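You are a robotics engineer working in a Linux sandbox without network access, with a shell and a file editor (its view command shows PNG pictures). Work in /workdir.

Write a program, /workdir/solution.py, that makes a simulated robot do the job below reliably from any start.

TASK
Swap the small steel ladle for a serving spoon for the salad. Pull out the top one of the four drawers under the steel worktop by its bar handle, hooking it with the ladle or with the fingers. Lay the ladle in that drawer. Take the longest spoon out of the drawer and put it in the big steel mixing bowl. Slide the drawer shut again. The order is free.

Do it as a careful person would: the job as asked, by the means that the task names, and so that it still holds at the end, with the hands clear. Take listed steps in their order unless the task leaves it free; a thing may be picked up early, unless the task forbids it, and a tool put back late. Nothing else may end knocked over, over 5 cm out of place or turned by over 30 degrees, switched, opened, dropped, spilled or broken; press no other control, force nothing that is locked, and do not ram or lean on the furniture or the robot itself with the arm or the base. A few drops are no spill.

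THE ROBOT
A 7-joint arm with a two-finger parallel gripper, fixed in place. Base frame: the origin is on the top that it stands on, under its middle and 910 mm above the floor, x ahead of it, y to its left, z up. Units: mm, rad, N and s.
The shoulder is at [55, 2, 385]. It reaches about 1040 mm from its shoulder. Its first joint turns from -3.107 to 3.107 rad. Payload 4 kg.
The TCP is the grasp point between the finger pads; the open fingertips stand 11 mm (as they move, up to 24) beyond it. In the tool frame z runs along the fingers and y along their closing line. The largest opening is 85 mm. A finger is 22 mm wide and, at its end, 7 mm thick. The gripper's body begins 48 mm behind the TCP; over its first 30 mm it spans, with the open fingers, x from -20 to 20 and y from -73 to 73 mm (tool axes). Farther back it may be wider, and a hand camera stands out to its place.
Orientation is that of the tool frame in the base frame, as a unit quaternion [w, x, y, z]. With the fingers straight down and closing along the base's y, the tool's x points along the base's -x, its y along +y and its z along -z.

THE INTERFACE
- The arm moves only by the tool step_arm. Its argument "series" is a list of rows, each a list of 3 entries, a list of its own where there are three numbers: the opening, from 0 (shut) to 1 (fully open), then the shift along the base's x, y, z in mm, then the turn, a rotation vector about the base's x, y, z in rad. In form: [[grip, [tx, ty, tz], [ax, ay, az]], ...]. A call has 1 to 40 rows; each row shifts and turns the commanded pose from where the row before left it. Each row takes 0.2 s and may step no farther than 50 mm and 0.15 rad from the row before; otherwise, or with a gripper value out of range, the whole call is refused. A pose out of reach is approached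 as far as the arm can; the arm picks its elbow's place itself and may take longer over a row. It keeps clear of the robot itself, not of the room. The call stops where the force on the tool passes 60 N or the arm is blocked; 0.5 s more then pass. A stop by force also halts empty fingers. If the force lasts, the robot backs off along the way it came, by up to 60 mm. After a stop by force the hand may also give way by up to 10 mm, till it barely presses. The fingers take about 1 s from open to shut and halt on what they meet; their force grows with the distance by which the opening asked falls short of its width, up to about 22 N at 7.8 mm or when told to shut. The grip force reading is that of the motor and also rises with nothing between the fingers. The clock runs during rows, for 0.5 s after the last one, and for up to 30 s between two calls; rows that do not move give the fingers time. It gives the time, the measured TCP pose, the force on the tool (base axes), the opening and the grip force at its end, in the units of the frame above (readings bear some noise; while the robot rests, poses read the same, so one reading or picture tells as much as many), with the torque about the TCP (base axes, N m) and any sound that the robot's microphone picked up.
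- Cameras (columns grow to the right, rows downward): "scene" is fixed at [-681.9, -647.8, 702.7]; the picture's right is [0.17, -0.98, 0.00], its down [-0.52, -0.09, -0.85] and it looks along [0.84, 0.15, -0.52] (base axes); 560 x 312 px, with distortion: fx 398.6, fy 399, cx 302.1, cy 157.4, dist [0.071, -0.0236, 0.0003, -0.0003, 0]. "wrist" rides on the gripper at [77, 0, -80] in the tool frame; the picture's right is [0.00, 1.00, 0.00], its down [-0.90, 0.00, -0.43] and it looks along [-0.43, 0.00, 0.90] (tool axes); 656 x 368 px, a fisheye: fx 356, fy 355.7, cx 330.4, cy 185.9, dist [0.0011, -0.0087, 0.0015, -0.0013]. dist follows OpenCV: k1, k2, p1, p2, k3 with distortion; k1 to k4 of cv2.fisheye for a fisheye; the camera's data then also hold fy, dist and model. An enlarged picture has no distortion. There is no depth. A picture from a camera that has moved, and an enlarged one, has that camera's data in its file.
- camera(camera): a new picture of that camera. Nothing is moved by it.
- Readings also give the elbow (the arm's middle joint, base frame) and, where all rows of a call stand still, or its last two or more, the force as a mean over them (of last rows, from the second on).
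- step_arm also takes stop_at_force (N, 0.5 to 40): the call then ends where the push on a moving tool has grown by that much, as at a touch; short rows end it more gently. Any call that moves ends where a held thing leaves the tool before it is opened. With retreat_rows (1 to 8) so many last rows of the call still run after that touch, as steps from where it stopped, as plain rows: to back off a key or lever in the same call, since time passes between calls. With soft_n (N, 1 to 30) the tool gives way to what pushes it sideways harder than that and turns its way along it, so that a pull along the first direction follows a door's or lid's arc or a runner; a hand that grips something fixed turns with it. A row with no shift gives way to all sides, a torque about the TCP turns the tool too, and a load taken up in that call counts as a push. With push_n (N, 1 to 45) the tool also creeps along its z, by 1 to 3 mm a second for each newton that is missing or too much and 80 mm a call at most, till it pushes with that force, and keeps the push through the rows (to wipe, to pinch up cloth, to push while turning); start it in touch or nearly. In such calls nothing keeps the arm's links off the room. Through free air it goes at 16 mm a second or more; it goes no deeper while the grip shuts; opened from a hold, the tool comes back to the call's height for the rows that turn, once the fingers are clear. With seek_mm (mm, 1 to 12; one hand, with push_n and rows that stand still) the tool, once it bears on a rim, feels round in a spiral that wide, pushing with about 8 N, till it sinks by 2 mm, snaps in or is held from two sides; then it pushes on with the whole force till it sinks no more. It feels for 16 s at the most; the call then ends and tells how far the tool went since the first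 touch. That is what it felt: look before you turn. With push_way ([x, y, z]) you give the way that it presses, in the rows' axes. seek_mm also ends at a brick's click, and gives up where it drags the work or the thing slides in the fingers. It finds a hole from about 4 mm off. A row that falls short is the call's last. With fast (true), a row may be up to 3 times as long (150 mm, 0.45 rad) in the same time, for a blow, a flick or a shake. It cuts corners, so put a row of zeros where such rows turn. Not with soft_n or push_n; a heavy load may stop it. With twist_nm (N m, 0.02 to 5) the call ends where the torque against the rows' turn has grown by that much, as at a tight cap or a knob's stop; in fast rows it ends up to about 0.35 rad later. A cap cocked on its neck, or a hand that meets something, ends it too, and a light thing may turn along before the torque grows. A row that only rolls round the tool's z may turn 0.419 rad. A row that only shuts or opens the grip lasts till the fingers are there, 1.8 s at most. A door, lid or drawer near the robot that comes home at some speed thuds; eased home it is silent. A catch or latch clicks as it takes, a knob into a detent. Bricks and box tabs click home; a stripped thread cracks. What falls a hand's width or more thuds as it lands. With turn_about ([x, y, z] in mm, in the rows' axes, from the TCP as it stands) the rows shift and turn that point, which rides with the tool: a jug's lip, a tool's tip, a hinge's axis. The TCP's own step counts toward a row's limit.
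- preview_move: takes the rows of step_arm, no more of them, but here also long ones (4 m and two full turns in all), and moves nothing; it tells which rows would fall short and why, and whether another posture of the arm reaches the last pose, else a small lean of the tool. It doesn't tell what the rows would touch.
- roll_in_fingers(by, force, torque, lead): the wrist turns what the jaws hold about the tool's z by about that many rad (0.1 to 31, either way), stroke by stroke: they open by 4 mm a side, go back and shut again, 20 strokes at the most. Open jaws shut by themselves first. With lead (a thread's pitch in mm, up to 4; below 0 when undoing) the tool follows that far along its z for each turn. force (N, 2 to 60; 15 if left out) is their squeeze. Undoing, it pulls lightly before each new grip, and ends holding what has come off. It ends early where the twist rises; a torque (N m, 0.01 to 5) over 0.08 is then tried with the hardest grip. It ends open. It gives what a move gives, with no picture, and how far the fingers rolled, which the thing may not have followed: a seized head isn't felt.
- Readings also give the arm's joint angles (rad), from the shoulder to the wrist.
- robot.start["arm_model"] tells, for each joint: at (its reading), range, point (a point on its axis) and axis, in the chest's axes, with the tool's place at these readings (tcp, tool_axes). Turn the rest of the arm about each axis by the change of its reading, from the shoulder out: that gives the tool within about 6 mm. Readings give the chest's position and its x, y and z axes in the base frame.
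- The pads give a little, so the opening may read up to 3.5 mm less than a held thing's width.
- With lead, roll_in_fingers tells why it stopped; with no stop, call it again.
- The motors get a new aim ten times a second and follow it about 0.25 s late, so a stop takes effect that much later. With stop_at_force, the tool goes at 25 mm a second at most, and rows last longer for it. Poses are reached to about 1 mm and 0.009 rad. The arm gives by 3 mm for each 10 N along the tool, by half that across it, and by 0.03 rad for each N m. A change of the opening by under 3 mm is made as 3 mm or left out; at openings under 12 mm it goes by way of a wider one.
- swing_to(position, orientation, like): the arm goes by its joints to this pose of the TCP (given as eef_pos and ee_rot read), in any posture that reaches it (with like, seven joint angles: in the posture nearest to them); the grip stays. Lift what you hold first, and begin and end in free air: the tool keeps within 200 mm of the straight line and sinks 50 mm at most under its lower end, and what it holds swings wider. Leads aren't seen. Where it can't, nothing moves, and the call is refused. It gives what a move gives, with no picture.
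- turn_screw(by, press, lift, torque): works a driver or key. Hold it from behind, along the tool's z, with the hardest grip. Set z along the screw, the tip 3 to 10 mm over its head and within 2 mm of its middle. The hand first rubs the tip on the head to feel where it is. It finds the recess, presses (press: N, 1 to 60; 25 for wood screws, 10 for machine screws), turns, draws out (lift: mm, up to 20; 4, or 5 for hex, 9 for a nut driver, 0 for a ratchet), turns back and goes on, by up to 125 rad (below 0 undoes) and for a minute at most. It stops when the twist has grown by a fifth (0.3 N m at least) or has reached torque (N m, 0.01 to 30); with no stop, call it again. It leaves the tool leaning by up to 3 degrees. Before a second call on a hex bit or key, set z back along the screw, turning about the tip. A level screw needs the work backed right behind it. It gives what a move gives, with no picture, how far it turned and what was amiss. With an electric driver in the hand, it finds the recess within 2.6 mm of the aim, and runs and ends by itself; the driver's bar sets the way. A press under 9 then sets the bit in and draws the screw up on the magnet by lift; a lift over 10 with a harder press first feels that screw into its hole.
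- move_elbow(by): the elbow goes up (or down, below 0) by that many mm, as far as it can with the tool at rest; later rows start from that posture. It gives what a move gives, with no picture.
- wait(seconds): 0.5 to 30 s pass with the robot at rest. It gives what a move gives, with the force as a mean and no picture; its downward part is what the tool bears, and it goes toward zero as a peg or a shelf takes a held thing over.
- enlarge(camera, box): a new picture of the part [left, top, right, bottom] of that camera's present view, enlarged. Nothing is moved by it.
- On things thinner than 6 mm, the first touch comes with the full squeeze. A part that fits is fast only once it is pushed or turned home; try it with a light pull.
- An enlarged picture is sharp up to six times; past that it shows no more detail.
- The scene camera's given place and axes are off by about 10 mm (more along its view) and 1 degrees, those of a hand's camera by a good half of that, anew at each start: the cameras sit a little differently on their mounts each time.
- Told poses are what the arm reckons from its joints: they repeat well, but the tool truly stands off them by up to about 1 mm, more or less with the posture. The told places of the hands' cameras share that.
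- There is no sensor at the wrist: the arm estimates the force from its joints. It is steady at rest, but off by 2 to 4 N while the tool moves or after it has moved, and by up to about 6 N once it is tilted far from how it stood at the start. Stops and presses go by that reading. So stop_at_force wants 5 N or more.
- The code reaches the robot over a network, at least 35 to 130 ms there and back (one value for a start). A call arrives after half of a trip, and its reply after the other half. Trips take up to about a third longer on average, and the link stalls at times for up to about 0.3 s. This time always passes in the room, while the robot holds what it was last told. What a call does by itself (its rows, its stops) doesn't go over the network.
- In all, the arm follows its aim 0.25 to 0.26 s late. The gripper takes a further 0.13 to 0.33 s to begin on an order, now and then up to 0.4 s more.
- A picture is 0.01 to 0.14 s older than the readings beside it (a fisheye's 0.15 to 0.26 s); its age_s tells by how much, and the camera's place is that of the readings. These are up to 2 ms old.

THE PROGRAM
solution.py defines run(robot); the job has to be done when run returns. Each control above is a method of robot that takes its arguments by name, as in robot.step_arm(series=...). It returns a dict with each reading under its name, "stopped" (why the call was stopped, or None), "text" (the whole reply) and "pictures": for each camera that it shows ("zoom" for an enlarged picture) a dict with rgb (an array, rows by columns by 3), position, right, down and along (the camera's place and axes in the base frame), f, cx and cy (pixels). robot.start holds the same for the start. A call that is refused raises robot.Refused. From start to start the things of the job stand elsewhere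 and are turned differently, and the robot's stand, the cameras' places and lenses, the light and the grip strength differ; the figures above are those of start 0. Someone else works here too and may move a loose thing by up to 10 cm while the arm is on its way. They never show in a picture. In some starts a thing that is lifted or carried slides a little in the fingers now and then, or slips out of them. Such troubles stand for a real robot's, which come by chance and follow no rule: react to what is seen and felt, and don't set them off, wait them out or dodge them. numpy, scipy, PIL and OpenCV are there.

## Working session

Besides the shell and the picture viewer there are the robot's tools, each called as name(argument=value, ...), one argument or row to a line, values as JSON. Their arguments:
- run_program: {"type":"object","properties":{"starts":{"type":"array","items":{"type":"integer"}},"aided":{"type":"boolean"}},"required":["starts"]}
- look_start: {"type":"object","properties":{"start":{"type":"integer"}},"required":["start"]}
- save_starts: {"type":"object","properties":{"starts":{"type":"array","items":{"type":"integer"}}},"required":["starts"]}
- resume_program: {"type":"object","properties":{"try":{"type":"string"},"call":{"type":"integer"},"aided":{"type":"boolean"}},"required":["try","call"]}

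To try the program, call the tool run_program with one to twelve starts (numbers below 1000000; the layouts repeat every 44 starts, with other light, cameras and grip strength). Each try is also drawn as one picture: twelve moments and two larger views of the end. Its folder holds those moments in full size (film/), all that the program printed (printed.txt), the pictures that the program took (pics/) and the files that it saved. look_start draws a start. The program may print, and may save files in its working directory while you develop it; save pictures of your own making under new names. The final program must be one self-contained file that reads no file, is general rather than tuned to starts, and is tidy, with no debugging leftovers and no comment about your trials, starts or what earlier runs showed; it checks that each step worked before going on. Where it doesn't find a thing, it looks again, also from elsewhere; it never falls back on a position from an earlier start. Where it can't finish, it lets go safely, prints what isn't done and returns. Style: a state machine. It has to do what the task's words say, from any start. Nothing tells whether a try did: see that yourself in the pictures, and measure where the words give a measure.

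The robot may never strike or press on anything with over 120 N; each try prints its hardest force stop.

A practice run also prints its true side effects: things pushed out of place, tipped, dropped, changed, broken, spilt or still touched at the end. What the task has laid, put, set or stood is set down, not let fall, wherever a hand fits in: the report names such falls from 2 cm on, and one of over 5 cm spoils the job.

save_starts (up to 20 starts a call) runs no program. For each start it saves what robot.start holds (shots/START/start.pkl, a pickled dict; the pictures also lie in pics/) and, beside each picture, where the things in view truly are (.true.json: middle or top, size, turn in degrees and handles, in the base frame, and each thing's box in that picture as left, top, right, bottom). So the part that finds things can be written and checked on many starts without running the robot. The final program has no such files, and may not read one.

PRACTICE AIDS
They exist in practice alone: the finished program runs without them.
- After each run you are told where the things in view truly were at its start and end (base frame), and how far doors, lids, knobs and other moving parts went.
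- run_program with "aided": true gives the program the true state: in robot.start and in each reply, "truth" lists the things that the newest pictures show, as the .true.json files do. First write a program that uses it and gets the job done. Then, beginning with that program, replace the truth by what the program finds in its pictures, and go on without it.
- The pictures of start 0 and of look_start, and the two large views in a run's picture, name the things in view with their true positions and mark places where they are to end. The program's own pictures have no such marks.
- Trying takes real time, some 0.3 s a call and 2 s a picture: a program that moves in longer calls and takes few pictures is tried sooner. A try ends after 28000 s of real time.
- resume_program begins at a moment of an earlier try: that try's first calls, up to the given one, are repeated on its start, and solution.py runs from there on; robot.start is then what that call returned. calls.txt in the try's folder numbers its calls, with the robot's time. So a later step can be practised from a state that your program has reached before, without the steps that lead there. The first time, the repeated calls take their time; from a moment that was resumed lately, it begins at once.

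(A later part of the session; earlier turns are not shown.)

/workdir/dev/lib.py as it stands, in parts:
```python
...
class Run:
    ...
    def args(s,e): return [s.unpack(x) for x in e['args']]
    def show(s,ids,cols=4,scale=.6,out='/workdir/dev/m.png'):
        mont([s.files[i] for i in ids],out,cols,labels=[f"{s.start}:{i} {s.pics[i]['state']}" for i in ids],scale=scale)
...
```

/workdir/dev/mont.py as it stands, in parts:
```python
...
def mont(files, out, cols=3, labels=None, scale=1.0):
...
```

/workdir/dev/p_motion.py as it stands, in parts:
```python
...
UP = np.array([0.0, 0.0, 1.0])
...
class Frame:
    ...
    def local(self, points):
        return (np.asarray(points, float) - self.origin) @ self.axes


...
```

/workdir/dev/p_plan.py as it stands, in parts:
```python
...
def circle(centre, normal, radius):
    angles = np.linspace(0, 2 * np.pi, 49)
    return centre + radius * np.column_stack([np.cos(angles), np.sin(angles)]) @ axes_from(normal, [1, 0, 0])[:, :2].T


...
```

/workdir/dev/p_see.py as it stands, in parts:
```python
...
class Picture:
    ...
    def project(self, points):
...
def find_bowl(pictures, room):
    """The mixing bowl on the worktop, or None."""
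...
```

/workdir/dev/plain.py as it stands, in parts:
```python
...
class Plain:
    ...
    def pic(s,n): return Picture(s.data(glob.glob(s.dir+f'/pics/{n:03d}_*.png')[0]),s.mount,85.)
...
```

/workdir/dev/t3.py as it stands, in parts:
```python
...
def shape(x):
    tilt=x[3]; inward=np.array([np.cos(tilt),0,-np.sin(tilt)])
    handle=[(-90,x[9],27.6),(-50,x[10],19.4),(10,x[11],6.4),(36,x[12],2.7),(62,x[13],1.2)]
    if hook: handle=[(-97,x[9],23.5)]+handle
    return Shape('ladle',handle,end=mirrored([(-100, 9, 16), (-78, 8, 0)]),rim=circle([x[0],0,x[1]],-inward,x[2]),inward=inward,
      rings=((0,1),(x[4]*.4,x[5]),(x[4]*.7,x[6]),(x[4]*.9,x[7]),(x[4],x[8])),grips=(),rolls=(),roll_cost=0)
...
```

View /workdir/runs/046_start1040/film.png

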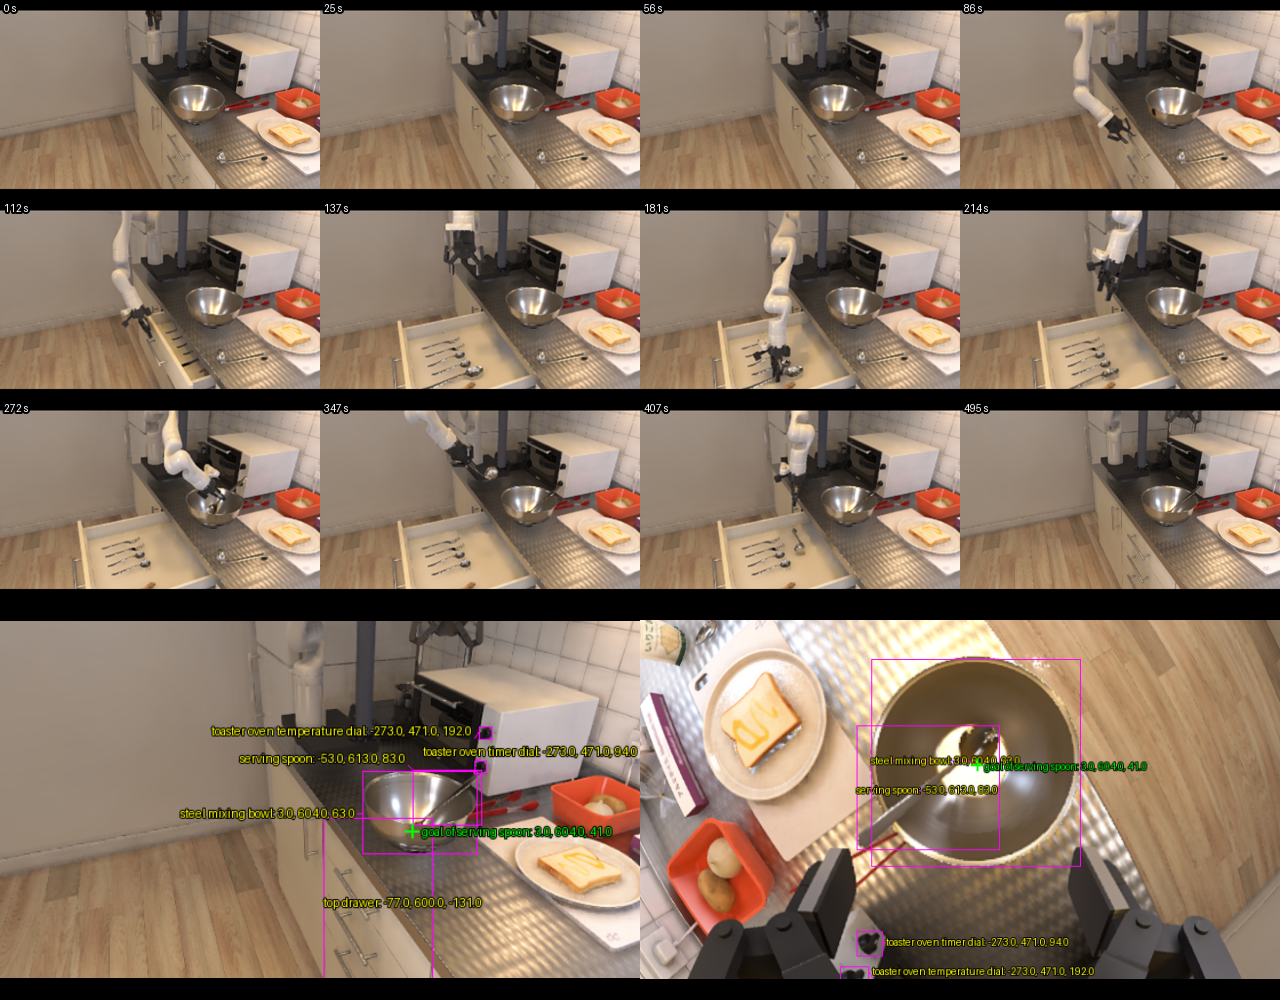

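```bash
cd /workdir && cp solution.py dev/final_046.py; ls runs/046_start1040 runs/046_start1040/pics | head -120; cut -c1-170 runs/046_start1040/calls.txt | sed -n 75,200p; cat dev/plain.py
```

```text
runs/046_start1040:
calls.txt
film
film.png
pics
printed.txt
solution.py

runs/046_start1040/pics:
000_scene.json
000_scene.png
000_wrist.json
000_wrist.png
005_wrist.json
005_wrist.png
008_wrist.json
008_wrist.png
012_wrist.json
012_wrist.png
017_wrist.json
017_wrist.png
022_wrist.json
022_wrist.png
027_wrist.json
027_wrist.png
034_zoom.json
034_zoom.png
040_zoom.json
040_zoom.png
047_zoom.json
047_zoom.png
063_zoom.json
063_zoom.png
081_zoom.json
081_zoom.png
087_zoom.json
087_zoom.png
091_zoom.json
091_zoom.png
096_zoom.json
096_zoom.png
100_zoom.json
100_zoom.png
104_zoom.json
104_zoom.png
111_wrist.json
111_wrist.png
122_zoom.json
122_zoom.png
126_zoom.json
126_zoom.png
130_zoom.json
130_zoom.png
135_zoom.json
135_zoom.png
138_zoom.json
138_zoom.png
145_wrist.json
145_wrist.png
157_wrist.json
157_wrist.png
160_wrist.json
160_wrist.png
163_wrist.json
163_wrist.png
167_wrist.json
167_wrist.png
170_wrist.json
170_wrist.png
176_zoom.json
176_zoom.png
181_zoom.json
181_zoom.png
185_zoom.json
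185_zoom.png
188_zoom.json
188_zoom.png
200_wrist.json
200_wrist.png
217_zoom.json
217_zoom.png
221_zoom.json
221_zoom.png
224_zoom.json
224_zoom.png
229_zoom.json
229_zoom.png
233_zoom.json
233_zoom.png
237_zoom.json
237_zoom.png
245_wrist.json
245_wrist.png
260_zoom.json
260_zoom.png
263_zoom.json
263_zoom.png
276_zoom.json
276_zoom.png
280_zoom.json
280_zoom.png
75 157.1 s enlarge
76 159.5 s swing_to
77 161.7 s swing_to
78 162.7 s wait
79 162.8 s enlarge
80 169.4 s step_arm
81 170.4 s wait
82 170.5 s enlarge
83 174.8 s swing_to
84 176.3 s step_arm
85 177.9 s step_arm
86 181.4 s step_arm
87 182.5 s wait
88 182.5 s camera
89 184.8 s step_arm
90 186.8 s step_arm
91 188.2 s step_arm
92 190.0 s step_arm
93 191.9 s step_arm
94 193.9 s swing_to
95 196.8 s step_arm
96 197.8 s wait
97 197.9 s enlarge
98 203.5 s swing_to
99 204.6 s wait
100 204.7 s enlarge
101 209.2 s swing_to
102 210.9 s swing_to
103 211.9 s wait
104 212.0 s enlarge
105 214.4 s swing_to
106 216.6 s swing_to
107 217.7 s wait
108 217.7 s enlarge
109 224.3 s swing_to
110 225.4 s wait
111 225.4 s enlarge
112 229.3 s swing_to
113 230.9 s step_arm
114 232.4 s step_arm
115 235.8 s step_arm
116 236.9 s wait
117 236.9 s camera
118 238.7 s step_arm
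119 240.7 s step_arm
120 244.1 s step_arm
121 246.7 s step_arm
122 251.0 s swing_to
123 254.8 s swing_to
124 258.4 s swing_to
125 259.6 s step_arm
126 260.7 s wait
127 260.7 s camera
128 263.6 s step_arm
129 264.7 s wait
130 264.8 s camera
131 267.4 s step_arm
132 268.5 s wait
133 268.6 s camera
134 271.1 s step_arm
135 272.1 s wait
136 272.2 s camera
137 275.1 s step_arm
138 276.1 s wait
139 276.2 s camera
140 277.5 s step_arm
141 279.4 s step_arm
142 281.2 s step_arm
143 283.6 s swing_to
144 284.7 s wait
145 284.7 s enlarge
146 289.6 s swing_to
147 291.8 s swing_to
148 292.9 s wait
149 292.9 s enlarge
150 295.4 s swing_to
151 297.5 s swing_to
152 298.6 s wait
153 298.6 s enlarge
154 302.0 s swing_to
155 303.0 s wait
156 303.1 s enlarge
157 311.7 s swing_to
158 313.9 s swing_to
159 315.5 s step_arm
160 317.1 s step_arm
161 320.4 s step_arm
162 321.5 s step_arm
163 322.7 s step_arm
164 323.9 s step_arm
165 325.0 s step_arm
166 326.1 s wait
167 326.1 s camera
168 327.6 s step_arm
169 329.6 s step_arm
170 331.1 s step_arm
171 334.0 s step_arm
172 339.2 s swing_to
173 343.3 s swing_to
174 347.3 s swing_to
175 349.1 s step_arm
176 351.4 s step_arm
177 353.1 s step_arm
178 354.5 s step_arm
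179 356.4 s step_arm
180 359.4 s swing_to
181 360.4 s wait
182 360.5 s enlarge
183 364.6 s swing_to
184 365.7 s wait
185 365.7 s enlarge
186 369.8 s step_arm
187 370.9 s wait
188 370.9 s enlarge
189 384.9 s swing_to
190 387.1 s swing_to
191 388.1 s wait
192 388.2 s enlarge
193 390.7 s swing_to
194 392.8 s swing_to
195 393.9 s wait
196 394.0 s enlarge
197 404.3 s swing_to
198 406.4 s swing_to
199 407.4 s wait
200 407.5 s enlarge
"""replays of tries that saved no finds"""
exec(open('/workdir/dev/lib.py').read())
class Plain:
    def __init__(s,r,pulled):
        s.dir=sorted(glob.glob(f'/workdir/runs/*{r}'))[-1]; s.start=int(s.dir.split('start')[1]); s.arm,s.room=layout(s.start%44); s.room.pulled=pulled
        f=f'/tmp/mount{s.start}.pkl'; W=sorted(glob.glob(s.dir+'/pics/*wrist.png'))
        if not os.path.exists(f):
            shots=[s.data(x) for x in W[1:6]]; m=find_mount([Picture(x,np.zeros(6),None) for x in shots[:3]+[s.data(W[0])]])
            *down,aside,spun=(Picture(x,m,85.) for x in shots); m=find_turn(down[-1],spun,aside,m); pickle.dump(m,open(f,'wb'))
        s.mount=pickle.load(open(f,'rb'))
    def data(s,f): return {k:v for k,v in load(f).items() if v is not None}
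    def pic(s,n): return Picture(s.data(glob.glob(s.dir+f'/pics/{n:03d}_*.png')[0]),s.mount,85.)
def parts(p,room,z,g): return match([unhidden(p,room,z)],functools.partial(utensil_model,g.shape,7.),g.origin,g.axes,1.)[0]
```

```bash
cd /workdir && cat dev/mont.py; cat dev/lib.py; ls runs/046_start1040/film; export OMP_NUM_THREADS=1; cat > /tmp/a.py <<'E'
exec(open('/workdir/dev/plain.py').read())
P=Plain('046_start1040',457)
F=P.room.frame
print('bowl0',P.room.bowl.foot,F.local(P.room.bowl.foot), 'end',F.local([3,604,0]))
ims=[]
for n in (157,160,163,167,170,176,181,185,188,200,217,221):
    f=glob.glob(P.dir+f'/pics/{n:03d}_*.png')[0]; im=cv2.imread(f); p=P.pic(n)
    for c,col in (((51,571),(0,255,0)),((3,604),(0,0,255))):
        u,v=p.project(circle(np.array([*c,125.]),UP,129.))
        for a,b in zip(u,v):
            if abs(a)<2000 and abs(b)<2000: cv2.circle(im,(int(a),int(b)),2,col,-1)
    im=cv2.resize(im,(int(im.shape[1]*300/im.shape[0]),300)); im=np.pad(im,((0,0),(0,536-im.shape[1]),(0,0)))
    cv2.putText(im,str(n),(5,20),0,.7,(0,255,255),2); ims.append(im)
    print(n,F.local(p.p).round(),(F.axes.T@p.R[:,2]).round(2))
cv2.imwrite('/workdir/dev/m.png',np.vstack([np.hstack(ims[i:i+3]) for i in range(0,12,3)]))
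E
timeout 300 python /tmp/a.py
```

```text
import sys, cv2, numpy as np
def mont(files, out, cols=3, labels=None, scale=1.0):
    ims=[cv2.imread(f) if isinstance(f,str) else f for f in files]
    ims=[cv2.resize(i,None,fx=scale,fy=scale,interpolation=cv2.INTER_AREA if scale<1 else cv2.INTER_CUBIC) if scale!=1 else i for i in ims]
    h=max(i.shape[0] for i in ims); w=max(i.shape[1] for i in ims)
    rows=(len(ims)+cols-1)//cols
    M=np.zeros((rows*h,cols*w,3),np.uint8)
    for k,i in enumerate(ims):
        i=i.copy()
        if i.ndim==2: i=cv2.cvtColor(i,cv2.COLOR_GRAY2BGR)
        if labels: cv2.putText(i,str(labels[k]),(4,16),0,0.55,(0,0,255),2)
        M[(k//cols)*h:(k//cols)*h+i.shape[0],(k%cols)*w:(k%cols)*w+i.shape[1]]=i
    cv2.imwrite(out,M)
if __name__=='__main__':
    mont(sys.argv[3:],sys.argv[1],int(sys.argv[2]),[f.split('/')[-1][:-4] for f in sys.argv[3:]])
import sys,json,glob,pickle,time,os
for f in('p_motion','p_plan','p_see','truth'): exec(compile(open(f'/workdir/dev/{f}.py').read(),f,'exec'))
sys.path.insert(0,'/workdir/dev')
from vis import load
from mont import mont
def draw(pic,P,im=None,col=(0,255,0),k=1):
    if im is None: im=cv2.resize(pic.data['rgb'][...,::-1],None,fx=k,fy=k,interpolation=cv2.INTER_CUBIC)
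    for u,v in zip(*pic.project(P)):
        if abs(u)<5e3 and abs(v)<5e3: cv2.circle(im,(int(round((u+.5)*k-.5)),int(round((v+.5)*k-.5))),1 if k>1 else 0,col,-1)
    return im
def field_image(pic,blur=0):
    f=pic.fields[blur]; h=(np.arctan2(f[...,1],f[...,0])%(2*np.pi))/2/np.pi*180
    return cv2.cvtColor(np.dstack([h,np.full_like(h,200),np.clip(np.linalg.norm(f[...,:2],axis=2),0,1)*255]).astype(np.uint8),cv2.COLOR_HSV2BGR)
def true_frame(T):
    d=T['top drawer']; a=np.array(d['axis']); a=heading(np.round(np.arctan2(a[1],a[0])/np.radians(5))*np.radians(5)); return Frame(np.array(d['handles'][0])-a*d['now'],-a)
class Rb: pass
def layout(i):
    r=Rb(); r.start=pickle.load(open(f'/workdir/shots/{i}/start.pkl','rb')); arm=Arm(r); T={}
    for c in('scene','wrist'):
        for t in json.load(open(f'/workdir/shots/{i}/pics/000_{c}.true.json'))['things']: T[t['name']]=t
    room=Room(arm); room.frame=true_frame(T)
    room.bowl=Bowl(T['steel mixing bowl']['centre'])
    l=T['sauce ladle']; room.ladle=true_thing(LADLE,l)
    return arm,room
class Run:
    def __init__(s,r):
        s.dir=sorted(glob.glob(f'/workdir/runs/*{r}'))[-1]; s.name=os.path.basename(s.dir); s.start=int(s.name.split('start')[1])
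        d=pickle.load(open(s.dir+'/finds.pkl','rb')); s.finds,s.pics=d['finds'],d['pics']
        s.files=sorted(glob.glob(s.dir+'/pics/*.png'))[2:]; s.mount=s.finds[0]['mount']
        s.arm,s.room=layout(s.start%44); s.F=s.room.frame
    def data(s,i):
        d={k:v for k,v in load(s.files[i]).items() if v is not None}; d['index']=i; return d
    def pic(s,i): return Picture(s.data(i),s.mount,s.pics[i]['opening'])
    def unpack(s,x):
        k=x[0]
        if k=='pic': return s.pic(x[1])
        if k=='list': return [s.unpack(y) for y in x[1]]
        if k=='room':
            r=Room(s.arm); vars(r).update({a:s.unpack(b) for a,b in x[1].items()})
            if isinstance(r.bowl,np.ndarray): r.bowl=Bowl(r.bowl)
            return r
        if k=='bowl': return Bowl(x[1],x[2])
        if k=='frame': return Frame(x[1],x[2])
        if k=='shape': return dict(ladle=LADLE,spoon=SPOON)[x[1]]
        if k=='thing': return Utensil(dict(ladle=LADLE,spoon=SPOON)[x[1]],x[2],x[3])
        return x[1]
    def args(s,e): return [s.unpack(x) for x in e['args']]
    def show(s,ids,cols=4,scale=.6,out='/workdir/dev/m.png'):
        mont([s.files[i] for i in ids],out,cols,labels=[f"{s.start}:{i} {s.pics[i]['state']}" for i in ids],scale=scale)
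    def where(s,t):
        a=heading(np.radians(t['yaw']))@s.F.axes
        return (s.F.local(t['centre']).round().astype(int).tolist(),int(np.degrees(np.arctan2(a[1],a[0]))),t['tilt'],t['foot_top_z'])
def crop(p,th,lab,size=150,k=2.6):
    u,v=p.project(th.at(th.shape.points)); c=int((u.min()+u.max())/2),int((v.min()+v.max())/2); h=int(max(np.ptp(u),np.ptp(v))/2*1.25); k=470/(2*h)
    o=utensil_model(th.shape,4,*np.round(unit(p.eye-th.origin)@th.axes,1))
    im=draw(p,th.at(o.points),k=k); im=cv2.copyMakeBorder(im,500,500,500,500,0); x,y=int(c[0]*k)+500,int(c[1]*k)+500
    im=im[y-235:y+235,x-235:x+235].copy(); cv2.putText(im,lab,(5,20),0,.6,(0,0,255),2); return im
def floor_pic(R,e):
    A=R.args(e); m=FloorMap(*A); room=A[1]; d=m.distances
    xs,ys=np.meshgrid(np.arange(-254,254,1.1),np.arange(18,-400,-1.1)); P=room.frame.origin+np.dstack([xs,ys,xs*0+FLOOR+4])@room.frame.axes.T
    out=np.zeros(xs.shape+(3,),np.uint8)
    for p in A[0]:
        u,v=p.project(P); im=p.sample(p.data['rgb'][...,::-1].copy(),u,v); ok=(p.sample(unhidden(p,room,FLOOR).fields[0][...,2],u,v)>.5)|(out.sum(2)==0); out[ok]=im[ok]
    g=m.gap(np.dstack([xs,ys])); out[g<=0]=out[g<=0]*.6+[0,0,100]; out[(g>19)&(g<21.5)]=(0,160,0); cv2.putText(out,str(R.start),(5,20),0,.7,(255,0,0),2); return out
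def true_mount(R):
    """mount that best fits the truly placed things"""
    f=R.dir+'/mount.npy'
    if os.path.exists(f): return np.load(f)
    obs=[]; seen=set()
    for e in R.finds:
        if 'T' not in e: continue
        T=e['T']; ids=lambda a:[a[1]] if a[0]=='pic' else [x[1] for x in a[1]]
        if e['name']=='find_pull':
            c=np.array([[0,-T['top drawer']['now'],BAR_HEIGHT]]); obs+=[(R.pic(i),lambda p,s,c=c:rate_bar([p],R.F,c,s)[0]) for i in ids(e['args'][0])[:1]]
        if e['name']=='find_bowl' and e['state']!='put_spoon':
            c=np.array(T['steel mixing bowl']['centre'])*[1,1,0]; obs+=[(R.pic(i),lambda p,s,c=c:match([p],bowl_model,c,np.eye(3),s)[0]@[.5,.3,.2]) for i in ids(e['args'][0])[-1:]]
        if e['name']=='find_lying' and len(obs)<14 and first(R.unpack(e['true'])) is not None:
            th=first(R.unpack(e['true']))
            if abs(th.rest()[2])<.1: obs+=[(R.pic(i),lambda p,s,th=th:rate_utensil(p,th,s)[0]) for i in ids(e['args'][1])]
        if e['name']=='find_edge': obs+=[(R.pic(i),lambda p,s:.5*rate_edge([p],R.F,0.,s)[0,0]) for i in ids(e['args'][0])]
    fp=Picture(R.data(0),R.mount,None); obs.append((fp,lambda p,s:2*match([p],finger_model,p.p,p.R,s/6)[0,0]))
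    def score(m,s):
        for p,_ in obs: p.set_mount(m)
        return np.mean([f(p,s) for p,f in obs])
    m=R.finds[3]['mount']
    for s in(4,2,1,1): m,q=climb(lambda m:score(m,s),m,s*np.array([.4,.4,.7,.003,.003,.003]))
    np.save(f,m); return m
def first(x): return x[0] if isinstance(x,(list,tuple)) else x
00_0s.png
01_25s.png
02_56s.png
03_86s.png
04_112s.png
05_137s.png
06_181s.png
07_214s.png
08_272s.png
09_347s.png
10_407s.png
11_495s.png
bowl0 [ 51. 571.   0.] [-29. 117.   0.] end [  4. 165.   0.]
157 [ 23. 220. 239.] [-0.06  0.76 -0.65]
160 [ 25. 219. 199.] [-0.06  0.76 -0.65]
163 [ 23. 219. 163.] [-0.06  0.76 -0.65]
167 [ 24. 220. 129.] [-0.05  0.76 -0.65]
170 [ 24. 219.  89.] [-0.06  0.76 -0.65]
176 [ 20. 131. 424.] [ 0.02  0.31 -0.95]
181 [-154. -205.  208.] [ 0.27  0.15 -0.95]
185 [  71. -212.  208.] [ 0.25  0.19 -0.95]
188 [216.  90. 242.] [ 0.39  0.32 -0.86]
200 [306. 196.  28.] [ 0.65 -0.04 -0.76]
217 [ -69. -158.  208.] [-0.27 -0.15 -0.95]
221 [ 102. -133.  208.] [ 0.04 -0.31 -0.95]
```

View /workdir/dev/m.png

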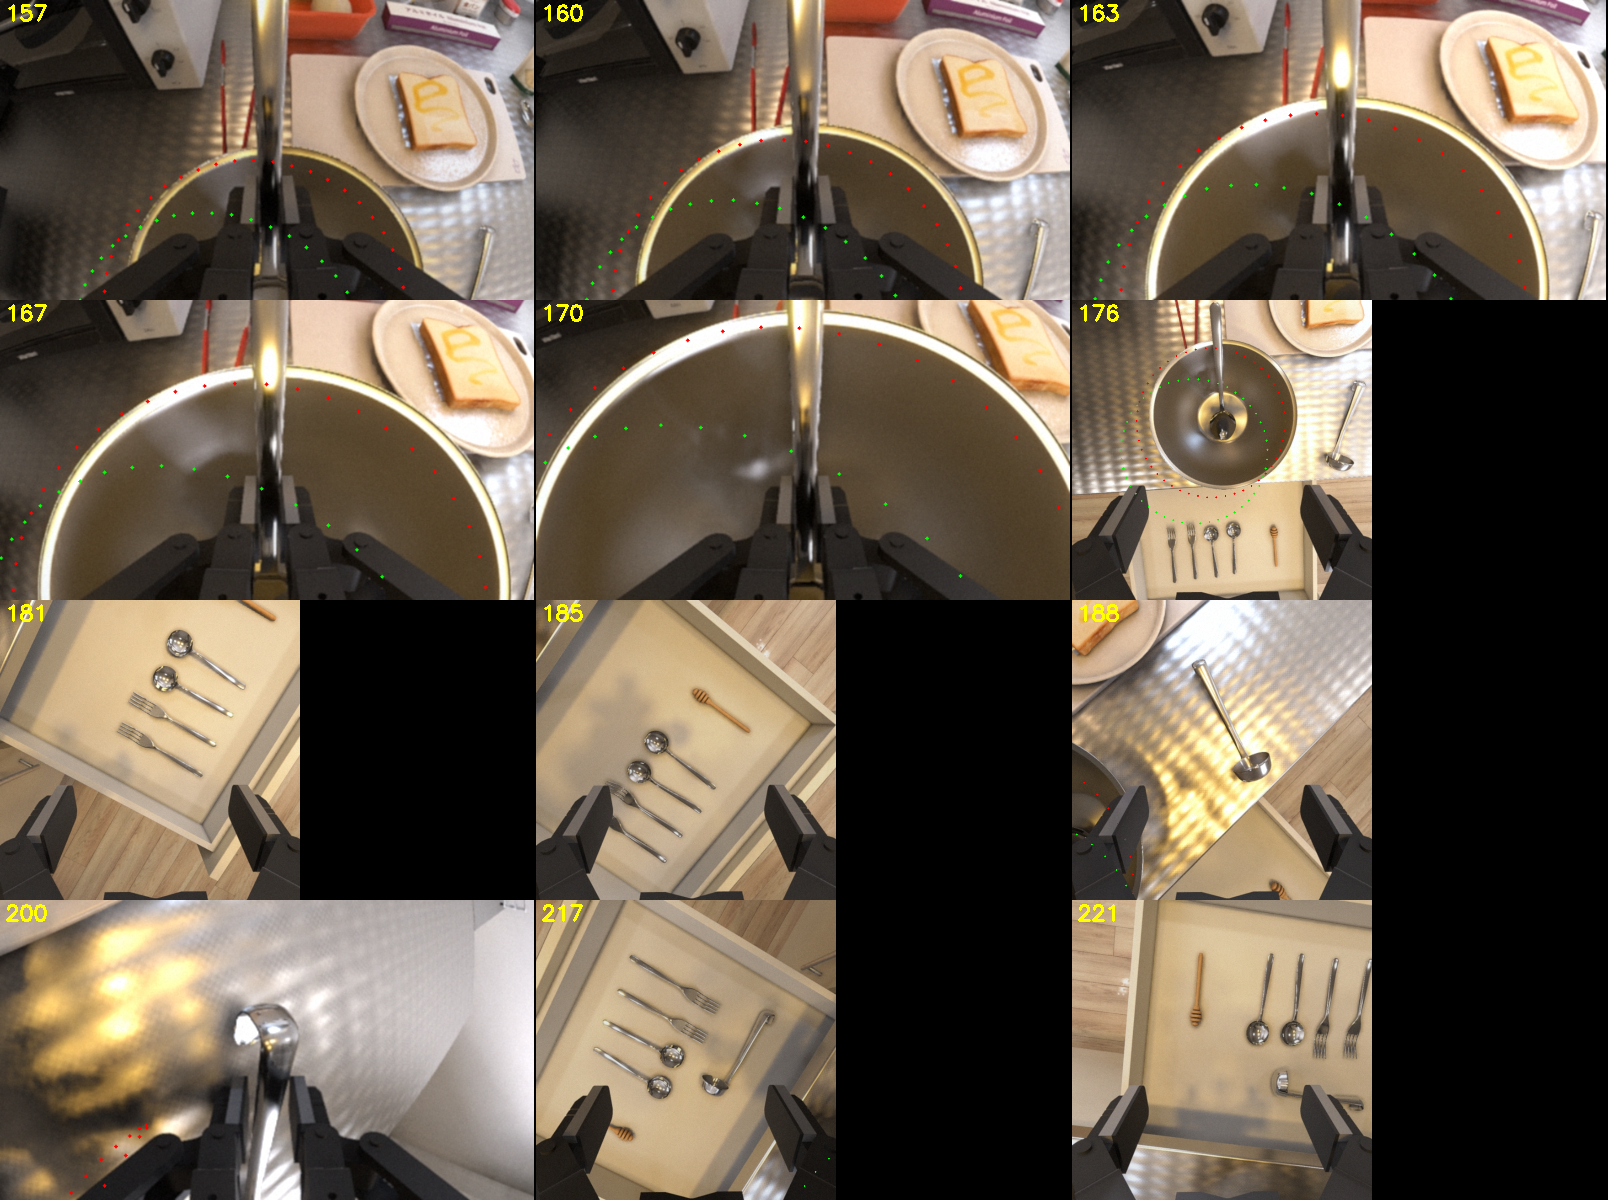

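```bash
cd /workdir && export OMP_NUM_THREADS=1; cut -c1-170 runs/046_start1040/calls.txt | sed -n 22,74p | paste - - - ; cat runs/046_start1040/printed.txt; cat > /tmp/a.py <<'E'
exec(open('/workdir/dev/plain.py').read())
P=Plain('046_start1040',457)
F=P.room.frame
ims=[]
for n in (34,40,47,63,81,87,122,224,233,260,276,280):
    f=glob.glob(P.dir+f'/pics/{n:03d}_*.png')[0]; im=cv2.imread(f); p=P.pic(n)
    for c,col in (((51,571),(0,255,0)),((3,604),(0,0,255))):
        u,v=p.project(circle(np.array([*c,125.]),UP,129.))
        for a,b in zip(u,v):
            if abs(a)<2000 and abs(b)<2000: cv2.circle(im,(int(a),int(b)),2,col,-1)
    im=cv2.resize(im,(300,300))
    cv2.putText(im,str(n),(5,20),0,.7,(0,255,255),2); ims.append(im)
    b=find_bowl([p],P.room)
    print(n,F.local(p.p).round(),(F.axes.T@p.R[:,2]).round(2),b and F.local(b.foot).round())
cv2.imwrite('/workdir/dev/m.png',np.vstack([np.hstack(ims[i:i+4]) for i in range(0,12,4)]))
fs=sorted(glob.glob(P.dir+'/film/*.png')); mont([fs[i] for i in (2,3,4,8,9,10)],'/workdir/dev/m1.png',2,labels=[os.path.basename(fs[i]) for i in (2,3,4,8,9,10)],scale=1.2)
E
timeout 300 python /tmp/a.py
```

```text
22 47.5 s camera	23 51.0 s swing_to	24 53.0 s swing_to
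25 55.0 s swing_to	26 56.1 s wait	27 56.1 s enlarge
28 58.5 s swing_to	29 60.4 s swing_to	30 62.4 s swing_to
31 63.4 s wait	32 63.5 s enlarge	33 74.5 s swing_to
34 77.3 s swing_to	35 78.5 s step_arm	36 79.6 s wait
37 79.6 s enlarge	38 82.2 s swing_to	39 83.9 s step_arm
40 85.5 s step_arm	41 87.9 s step_arm	42 89.4 s step_arm
43 93.8 s step_arm	44 96.0 s step_arm	45 97.5 s step_arm
46 99.1 s step_arm	47 100.7 s step_arm	48 102.9 s swing_to
49 104.0 s wait	50 104.0 s enlarge	51 106.3 s step_arm
52 108.7 s swing_to	53 110.7 s swing_to	54 112.0 s step_arm
55 114.8 s step_arm	56 121.0 s step_arm	57 122.7 s step_arm
58 123.9 s step_arm	59 125.8 s step_arm	60 128.0 s step_arm
61 130.5 s swing_to	62 132.6 s swing_to	63 133.8 s wait
64 133.9 s enlarge	65 136.5 s swing_to	66 139.2 s step_arm
67 140.2 s wait	68 140.2 s enlarge	69 146.0 s swing_to
70 147.1 s wait	71 147.1 s enlarge	72 153.1 s swing_to
73 155.9 s swing_to	74 157.0 s wait	
TAKE_SPOON: the spoon has left the fingers
LAY_LADLE: the ladle has left the fingers
Done.
34 [-224.  134.  398.] [ 0.2   0.24 -0.95] [-30. 117.   0.]
40 [140. 168. 398.] [ 0.31  0.03 -0.95] [-29. 117.   0.]
47 [ -43. -100.  104.] [ 0.27  0.46 -0.84] None
63 [ -45. -158.  122.] [ 0.28  0.22 -0.93] None
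81 [ -26. -439.  128.] [ 0.16 -0.17 -0.97] None
87 [-79. 116. 423.] [ 0.31  0.   -0.95] [ 24. 177.   0.]
122 [ -6. 217. 423.] [ 0.18 -0.25 -0.95] [ 24. 179.   0.]
224 [218. 136. 249.] [ 0.39 -0.04 -0.92] None
233 [ 102. -134.  208.] [ 0.04 -0.31 -0.95] None
260 [  54. -119.  111.] [ 0.12 -0.1  -0.99] None
276 [-17. -35. 127.] [ 0.11  0.04 -0.99] None
280 [-16. 206. 423.] [ 0.26 -0.18 -0.95] [  2. 165.   0.]
```

View /workdir/dev/m.png

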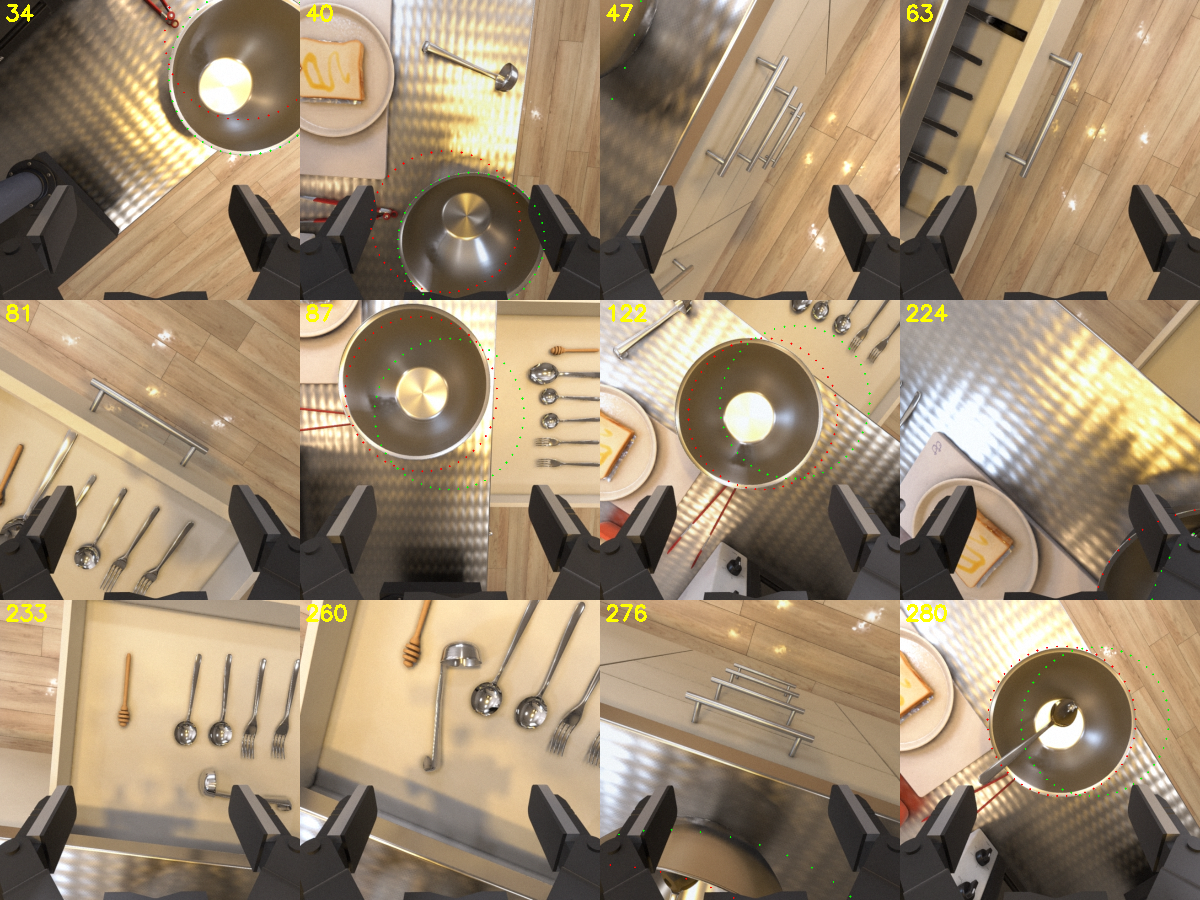

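View /workdir/dev/m1.png

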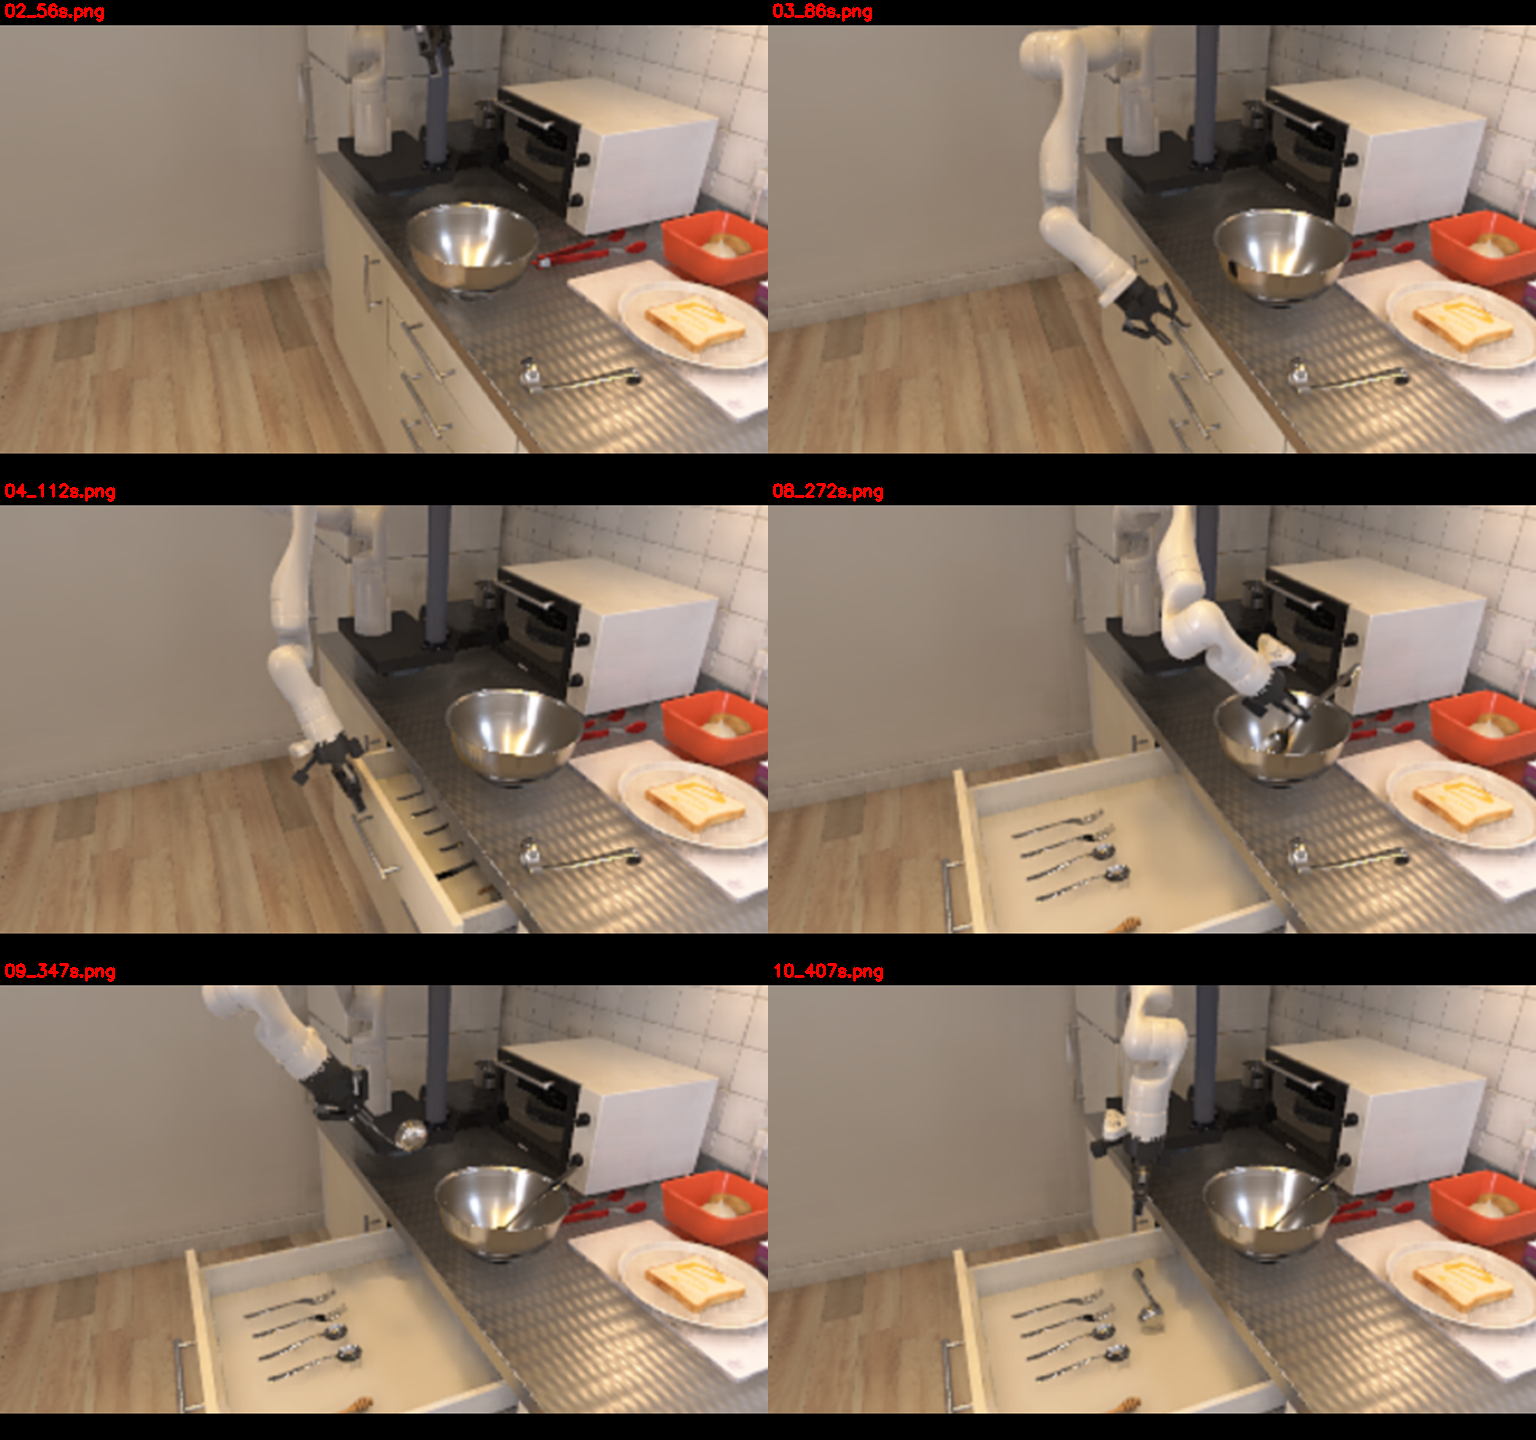

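```bash
cd /workdir && cat > solution.py <<'E'
import numpy as np
def run(robot):
    s=robot.start
    print({k:s[k] for k in ('clock','eef_pos','ee_rot','joint angles','elbow','ft_force','stopped')})
    print(s['text'][:600])
    r=robot.camera(camera='scene')
    print([(t['name'],t['centre'],t.get('yaw'),t.get('tilt')) for t in r['truth'] if 'bowl' in t['name'] or 'tongs' in t['name']])
E
```

```text
(no output)
```

resume_program(
  try="046_start1040",
  call=33,
  aided=true,
)

```text
start 1040: the program ran to its end; ended at 75 s after 1 calls; force stops 0; side effects: none; picture: runs/047_start1040/film.png
truly, at the start (base frame, mm): top drawer middle [-77.0, 600.0, -131.0], slid to 0.0 (shut 0.0, open 475.0); sauce ladle middle [24.0, 898.0, 30.0], turned -16.0 degrees; steel mixing bowl middle [51.0, 571.0, 63.0], turned -89.0 degrees
truly, at the end (base frame, mm): top drawer middle [-77.0, 600.0, -131.0], slid to 0.0 (shut 0.0, open 475.0); sauce ladle middle [24.0, 898.0, 30.0], turned -16.0 degrees; steel mixing bowl middle [51.0, 571.0, 63.0], turned -89.0 degrees
truly, parts that move: top drawer slides from 0 (shut) to 475 (open) mm: 0 at the start, 0 to 0 on the way, 0 at the end; toaster oven temperature dial turns from 0 (shut) to 270 (open) degrees: 0 at the start, 0 to 0 on the way, 0 at the end; toaster oven door turns from 0 (shut) to 88 (open) degrees: -0 at the start, -0 to -0 on the way, -0 at the end; toaster oven timer dial turns from 0 (shut) to 270 (open) degrees: 0 at the start, 0 to 0 on the way, 0 at the end
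{'clock': 74.5, 'eef_pos': [152.9, 676.5, 241.2], 'ee_rot': [-0.162, 0.553, 0.817, -0.009], 'joint angles': [1.274, 0.976, -0.044, 0.878, -0.298, 1.215, 0.747], 'elbow': [166.8, 331.0, 621.1], 'ft_force': [0.4, 0.5, -0.1], 'stopped': None}
clock: 74.5
eef_pos: [152.9, 676.5, 241.2]
ee_rot: [-0.162, 0.553, 0.817, -0.009]
ft_force: [0.4, 0.5, -0.1]
ft_torque: [-0.11, 0.15, -0.23]
opening: 85.1
finger_force: 0.0
joint angles: [1.274, 0.976, -0.044, 0.878, -0.298, 1.215, 0.747]
elbow: [166.8, 331.0, 621.1]
chest position: [0.1, -0.0, 384.8]
chest axes: [[1.0, 0.0, 0.0], [0.0, 1.0, 0.0], [0.0, 0.0, 1.0]]
[('steel mixing bowl', [51.0, 571.0, 63.0], -89.0, 0)]
```

resume_program(
  try="046_start1040",
  call=34,
  aided=true,
)

```text
start 1040: the program ran to its end; ended at 77 s after 1 calls; force stops 0; side effects: none; picture: runs/048_start1040/film.png
truly, at the start (base frame, mm): top drawer middle [-77.0, 600.0, -131.0], slid to 0.0 (shut 0.0, open 475.0); sauce ladle middle [24.0, 898.0, 30.0], turned -16.0 degrees; steel mixing bowl middle [51.0, 571.0, 63.0], turned -89.0 degrees
truly, at the end (base frame, mm): top drawer middle [-77.0, 600.0, -131.0], slid to 0.0 (shut 0.0, open 475.0); sauce ladle middle [24.0, 898.0, 30.0], turned -16.0 degrees; steel mixing bowl middle [-10.0, 625.0, 63.0], turned -89.0 degrees
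truly, parts that move: top drawer slides from 0 (shut) to 475 (open) mm: 0 at the start, 0 to 0 on the way, 0 at the end
{'clock': 77.3, 'eef_pos': [268.5, 557.0, 129.9], 'ee_rot': [-0.276, 0.505, 0.818, -0.005], 'joint angles': [0.909, 1.018, -0.045, 1.302, -0.634, 0.986, 1.501], 'elbow': [283.8, 279.0, 606.1], 'ft_force': [0.3, 1.3, 1.1], 'stopped': None}
clock: 77.3
eef_pos: [268.5, 557.0, 129.9]
ee_rot: [-0.276, 0.505, 0.818, -0.005]
ft_force: [0.3, 1.3, 1.1]
ft_torque: [-0.2, 0.12, -0.12]
opening: 85.1
finger_force: 0.0
joint angles: [0.909, 1.018, -0.045, 1.302, -0.634, 0.986, 1.501]
elbow: [283.8, 279.0, 606.1]
chest position: [0.1, -0.0, 384.8]
chest axes: [[1.0, 0.0, 0.0], [0.0, 1.0, 0.0], [0.0, 0.0, 1.0]]
[('steel mixing bowl', [-10.0, 625.0, 63.0], -89.0, 0)]
```

resume_program(
  try="046_start1040",
  call=35,
  aided=true,
)

```text
start 1040: the program ran to its end; ended at 79 s after 1 calls; force stops 0; side effects: none; picture: runs/049_start1040/film.png
truly, at the start (base frame, mm): top drawer middle [-77.0, 600.0, -131.0], slid to 0.0 (shut 0.0, open 475.0); sauce ladle middle [24.0, 898.0, 30.0], turned -16.0 degrees; steel mixing bowl middle [51.0, 571.0, 63.0], turned -89.0 degrees
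truly, at the end (base frame, mm): top drawer middle [-77.0, 600.0, -131.0], slid to 0.0 (shut 0.0, open 475.0); sauce ladle middle [24.0, 898.0, 30.0], turned -16.0 degrees; steel mixing bowl middle [-10.0, 625.0, 63.0], turned -89.0 degrees
truly, parts that move: top drawer slides from 0 (shut) to 475 (open) mm: 0 at the start, 0 to 0 on the way, 0 at the end
{'clock': 78.5, 'eef_pos': [268.5, 557.5, 105.6], 'ee_rot': [-0.278, 0.505, 0.817, -0.005], 'joint angles': [0.899, 1.065, -0.061, 1.295, -0.637, 0.956, 1.527], 'elbow': [292.9, 285.0, 589.0], 'ft_force': [-0.8, 0.8, 1.2], 'stopped': None}
clock: 78.5
eef_pos: [268.5, 557.5, 105.6]
ee_rot: [-0.278, 0.505, 0.817, -0.005]
ft_force: [-0.8, 0.8, 1.2]
mean force: [-0.59, 0.61, 0.55]
ft_torque: [-0.24, 0.04, -0.13]
opening: 85.1
finger_force: 0.1
joint angles: [0.899, 1.065, -0.061, 1.295, -0.637, 0.956, 1.527]
elbow: [292.9, 285.0, 589.0]
joints allow a turn about the tool's z of: [4.887, -2.618]
chest position: [0.1, -0.0, 384.8]
chest axes: [[1.0, 0.0, 0.0], [0.0, 1.0, 0.0], [0.0, 0.0, 1.0]]
[('steel mixing bowl', [-10.0, 625.0, 63.0], -89.0, 0)]
```

resume_program(
  try="046_start1040",
  call=171,
  aided=true,
)

```text
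start 1040: the program ran to its end; ended at 336 s after 1 calls; force stops 0; side effects: mixing bowl was pushed out of place; sauce ladle is still touched; picture: runs/050_start1040/film.png
truly, at the start (base frame, mm): top drawer middle [-77.0, 600.0, -131.0], slid to 0.0 (shut 0.0, open 475.0); sauce ladle middle [24.0, 898.0, 30.0], turned -16.0 degrees; steel mixing bowl middle [51.0, 571.0, 63.0], turned -89.0 degrees
truly, at the end (base frame, mm): top drawer middle [380.0, 600.0, -131.0], slid to 457.2 (shut 0.0, open 475.0); sauce ladle middle [29.0, 898.0, 333.0], turned 2.0 degrees; top drawer inside top [314.0, 600.0, -150.0], turned 90.0 degrees; serving spoon middle [446.0, 649.0, -105.0], turned 152.0 degrees; steel mixing bowl middle [3.0, 606.0, 63.0], turned -66.0 degrees; honey bread middle [-249.0, 861.0, 27.0]; large plate middle [-249.0, 858.0, 23.0], turned 90.0 degrees; foil sheet middle [-254.0, 859.0, 18.0], its own corners [[-191.0, 801.0, 19.0], [-193.0, 922.0, 18.0], [-312.0, 920.0, 19.0], [-313.0, 797.0, 20.0]], 100% lying open; chopping board middle [-248.0, 844.0, 6.0], turned 90.0 degrees
truly, parts that move: top drawer slides from 0 (shut) to 475 (open) mm: 0 at the start, 0 to 457.2 on the way, 457.2 at the end; second drawer slides from 0 (shut) to 475 (open) mm: 0 at the start, 0 to 0 on the way, 0 at the end; third drawer slides from 0 (shut) to 475 (open) mm: 0 at the start, 0 to 0 on the way, 0 at the end; toaster oven temperature dial turns from 0 (shut) to 270 (open) degrees: 0 at the start, 0 to 0 on the way, 0 at the end; toaster oven timer dial turns from 0 (shut) to 270 (open) degrees: 0 at the start, 0 to 0 on the way, 0 at the end; toaster oven door turns from 0 (shut) to 88 (open) degrees: -0 at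 the start, -0 to -0 on the way, -0 at the end
{'clock': 336.2, 'eef_pos': [-27.1, 881.2, 339.5], 'ee_rot': [-0.018, 0.106, 0.932, 0.347], 'joint angles': [1.642, 1.108, -0.34, 0.492, 0.546, 0.892, 1.028], 'elbow': [38.9, 375.0, 574.0], 'ft_force': [-0.9, 2.0, 0.8], 'stopped': None}
clock: 336.2
eef_pos: [-27.1, 881.2, 339.5]
ee_rot: [-0.018, 0.106, 0.932, 0.347]
ft_force: [-0.9, 2.0, 0.8]
mean force: [-0.43, 2.46, 0.73]
ft_torque: [-0.37, 0.31, -0.36]
opening: 3.6
finger_force: 37.0
joint angles: [1.642, 1.108, -0.34, 0.492, 0.546, 0.892, 1.028]
elbow: [38.9, 375.0, 574.0]
joints allow a turn about the tool's z of: [4.363, -2.094]
chest position: [0.1, -0.0, 384.8]
chest axes: [[1.0, 0.0, 0.0], [0.0, 1.0, 0.0], [0.0, 0.0, 1.0]]
[('steel mixing bowl', [3.0, 606.0, 63.0], -66.0, 0)]
```

resume_program(
  try="046_start1040",
  call=172,
  aided=true,
)

```text
start 1040: the program ran to its end; ended at 342 s after 1 calls; force stops 0; side effects: mixing bowl was pushed out of place; sauce ladle is still touched; picture: runs/051_start1040/film.png
truly, at the start (base frame, mm): top drawer middle [-77.0, 600.0, -131.0], slid to 0.0 (shut 0.0, open 475.0); sauce ladle middle [24.0, 898.0, 30.0], turned -16.0 degrees; steel mixing bowl middle [51.0, 571.0, 63.0], turned -89.0 degrees
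truly, at the end (base frame, mm): top drawer middle [380.0, 600.0, -131.0], slid to 457.2 (shut 0.0, open 475.0); sauce ladle middle [147.0, 703.0, 220.0], turned -85.0 degrees; top drawer inside top [314.0, 600.0, -150.0], turned 90.0 degrees; serving spoon middle [446.0, 649.0, -105.0], turned 152.0 degrees; steel mixing bowl middle [3.0, 606.0, 63.0], turned -66.0 degrees
truly, parts that move: top drawer slides from 0 (shut) to 475 (open) mm: 0 at the start, 0 to 457.2 on the way, 457.2 at the end
{'clock': 341.5, 'eef_pos': [133.1, 751.4, 249.6], 'ee_rot': [-0.092, 0.743, 0.657, 0.091], 'joint angles': [1.412, 1.058, -0.194, 0.665, 0.176, 1.169, -0.084], 'elbow': [122.8, 361.0, 592.1], 'ft_force': [-1.1, 1.3, 1.6], 'stopped': None}
clock: 341.5
eef_pos: [133.1, 751.4, 249.6]
ee_rot: [-0.092, 0.743, 0.657, 0.091]
ft_force: [-1.1, 1.3, 1.6]
ft_torque: [-0.24, -0.15, -0.28]
opening: 3.6
finger_force: 36.8
joint angles: [1.412, 1.058, -0.194, 0.665, 0.176, 1.169, -0.084]
elbow: [122.8, 361.0, 592.1]
chest position: [0.1, -0.0, 384.8]
chest axes: [[1.0, 0.0, 0.0], [0.0, 1.0, 0.0], [0.0, 0.0, 1.0]]
[('steel mixing bowl', [3.0, 606.0, 63.0], -66.0, 0)]
```

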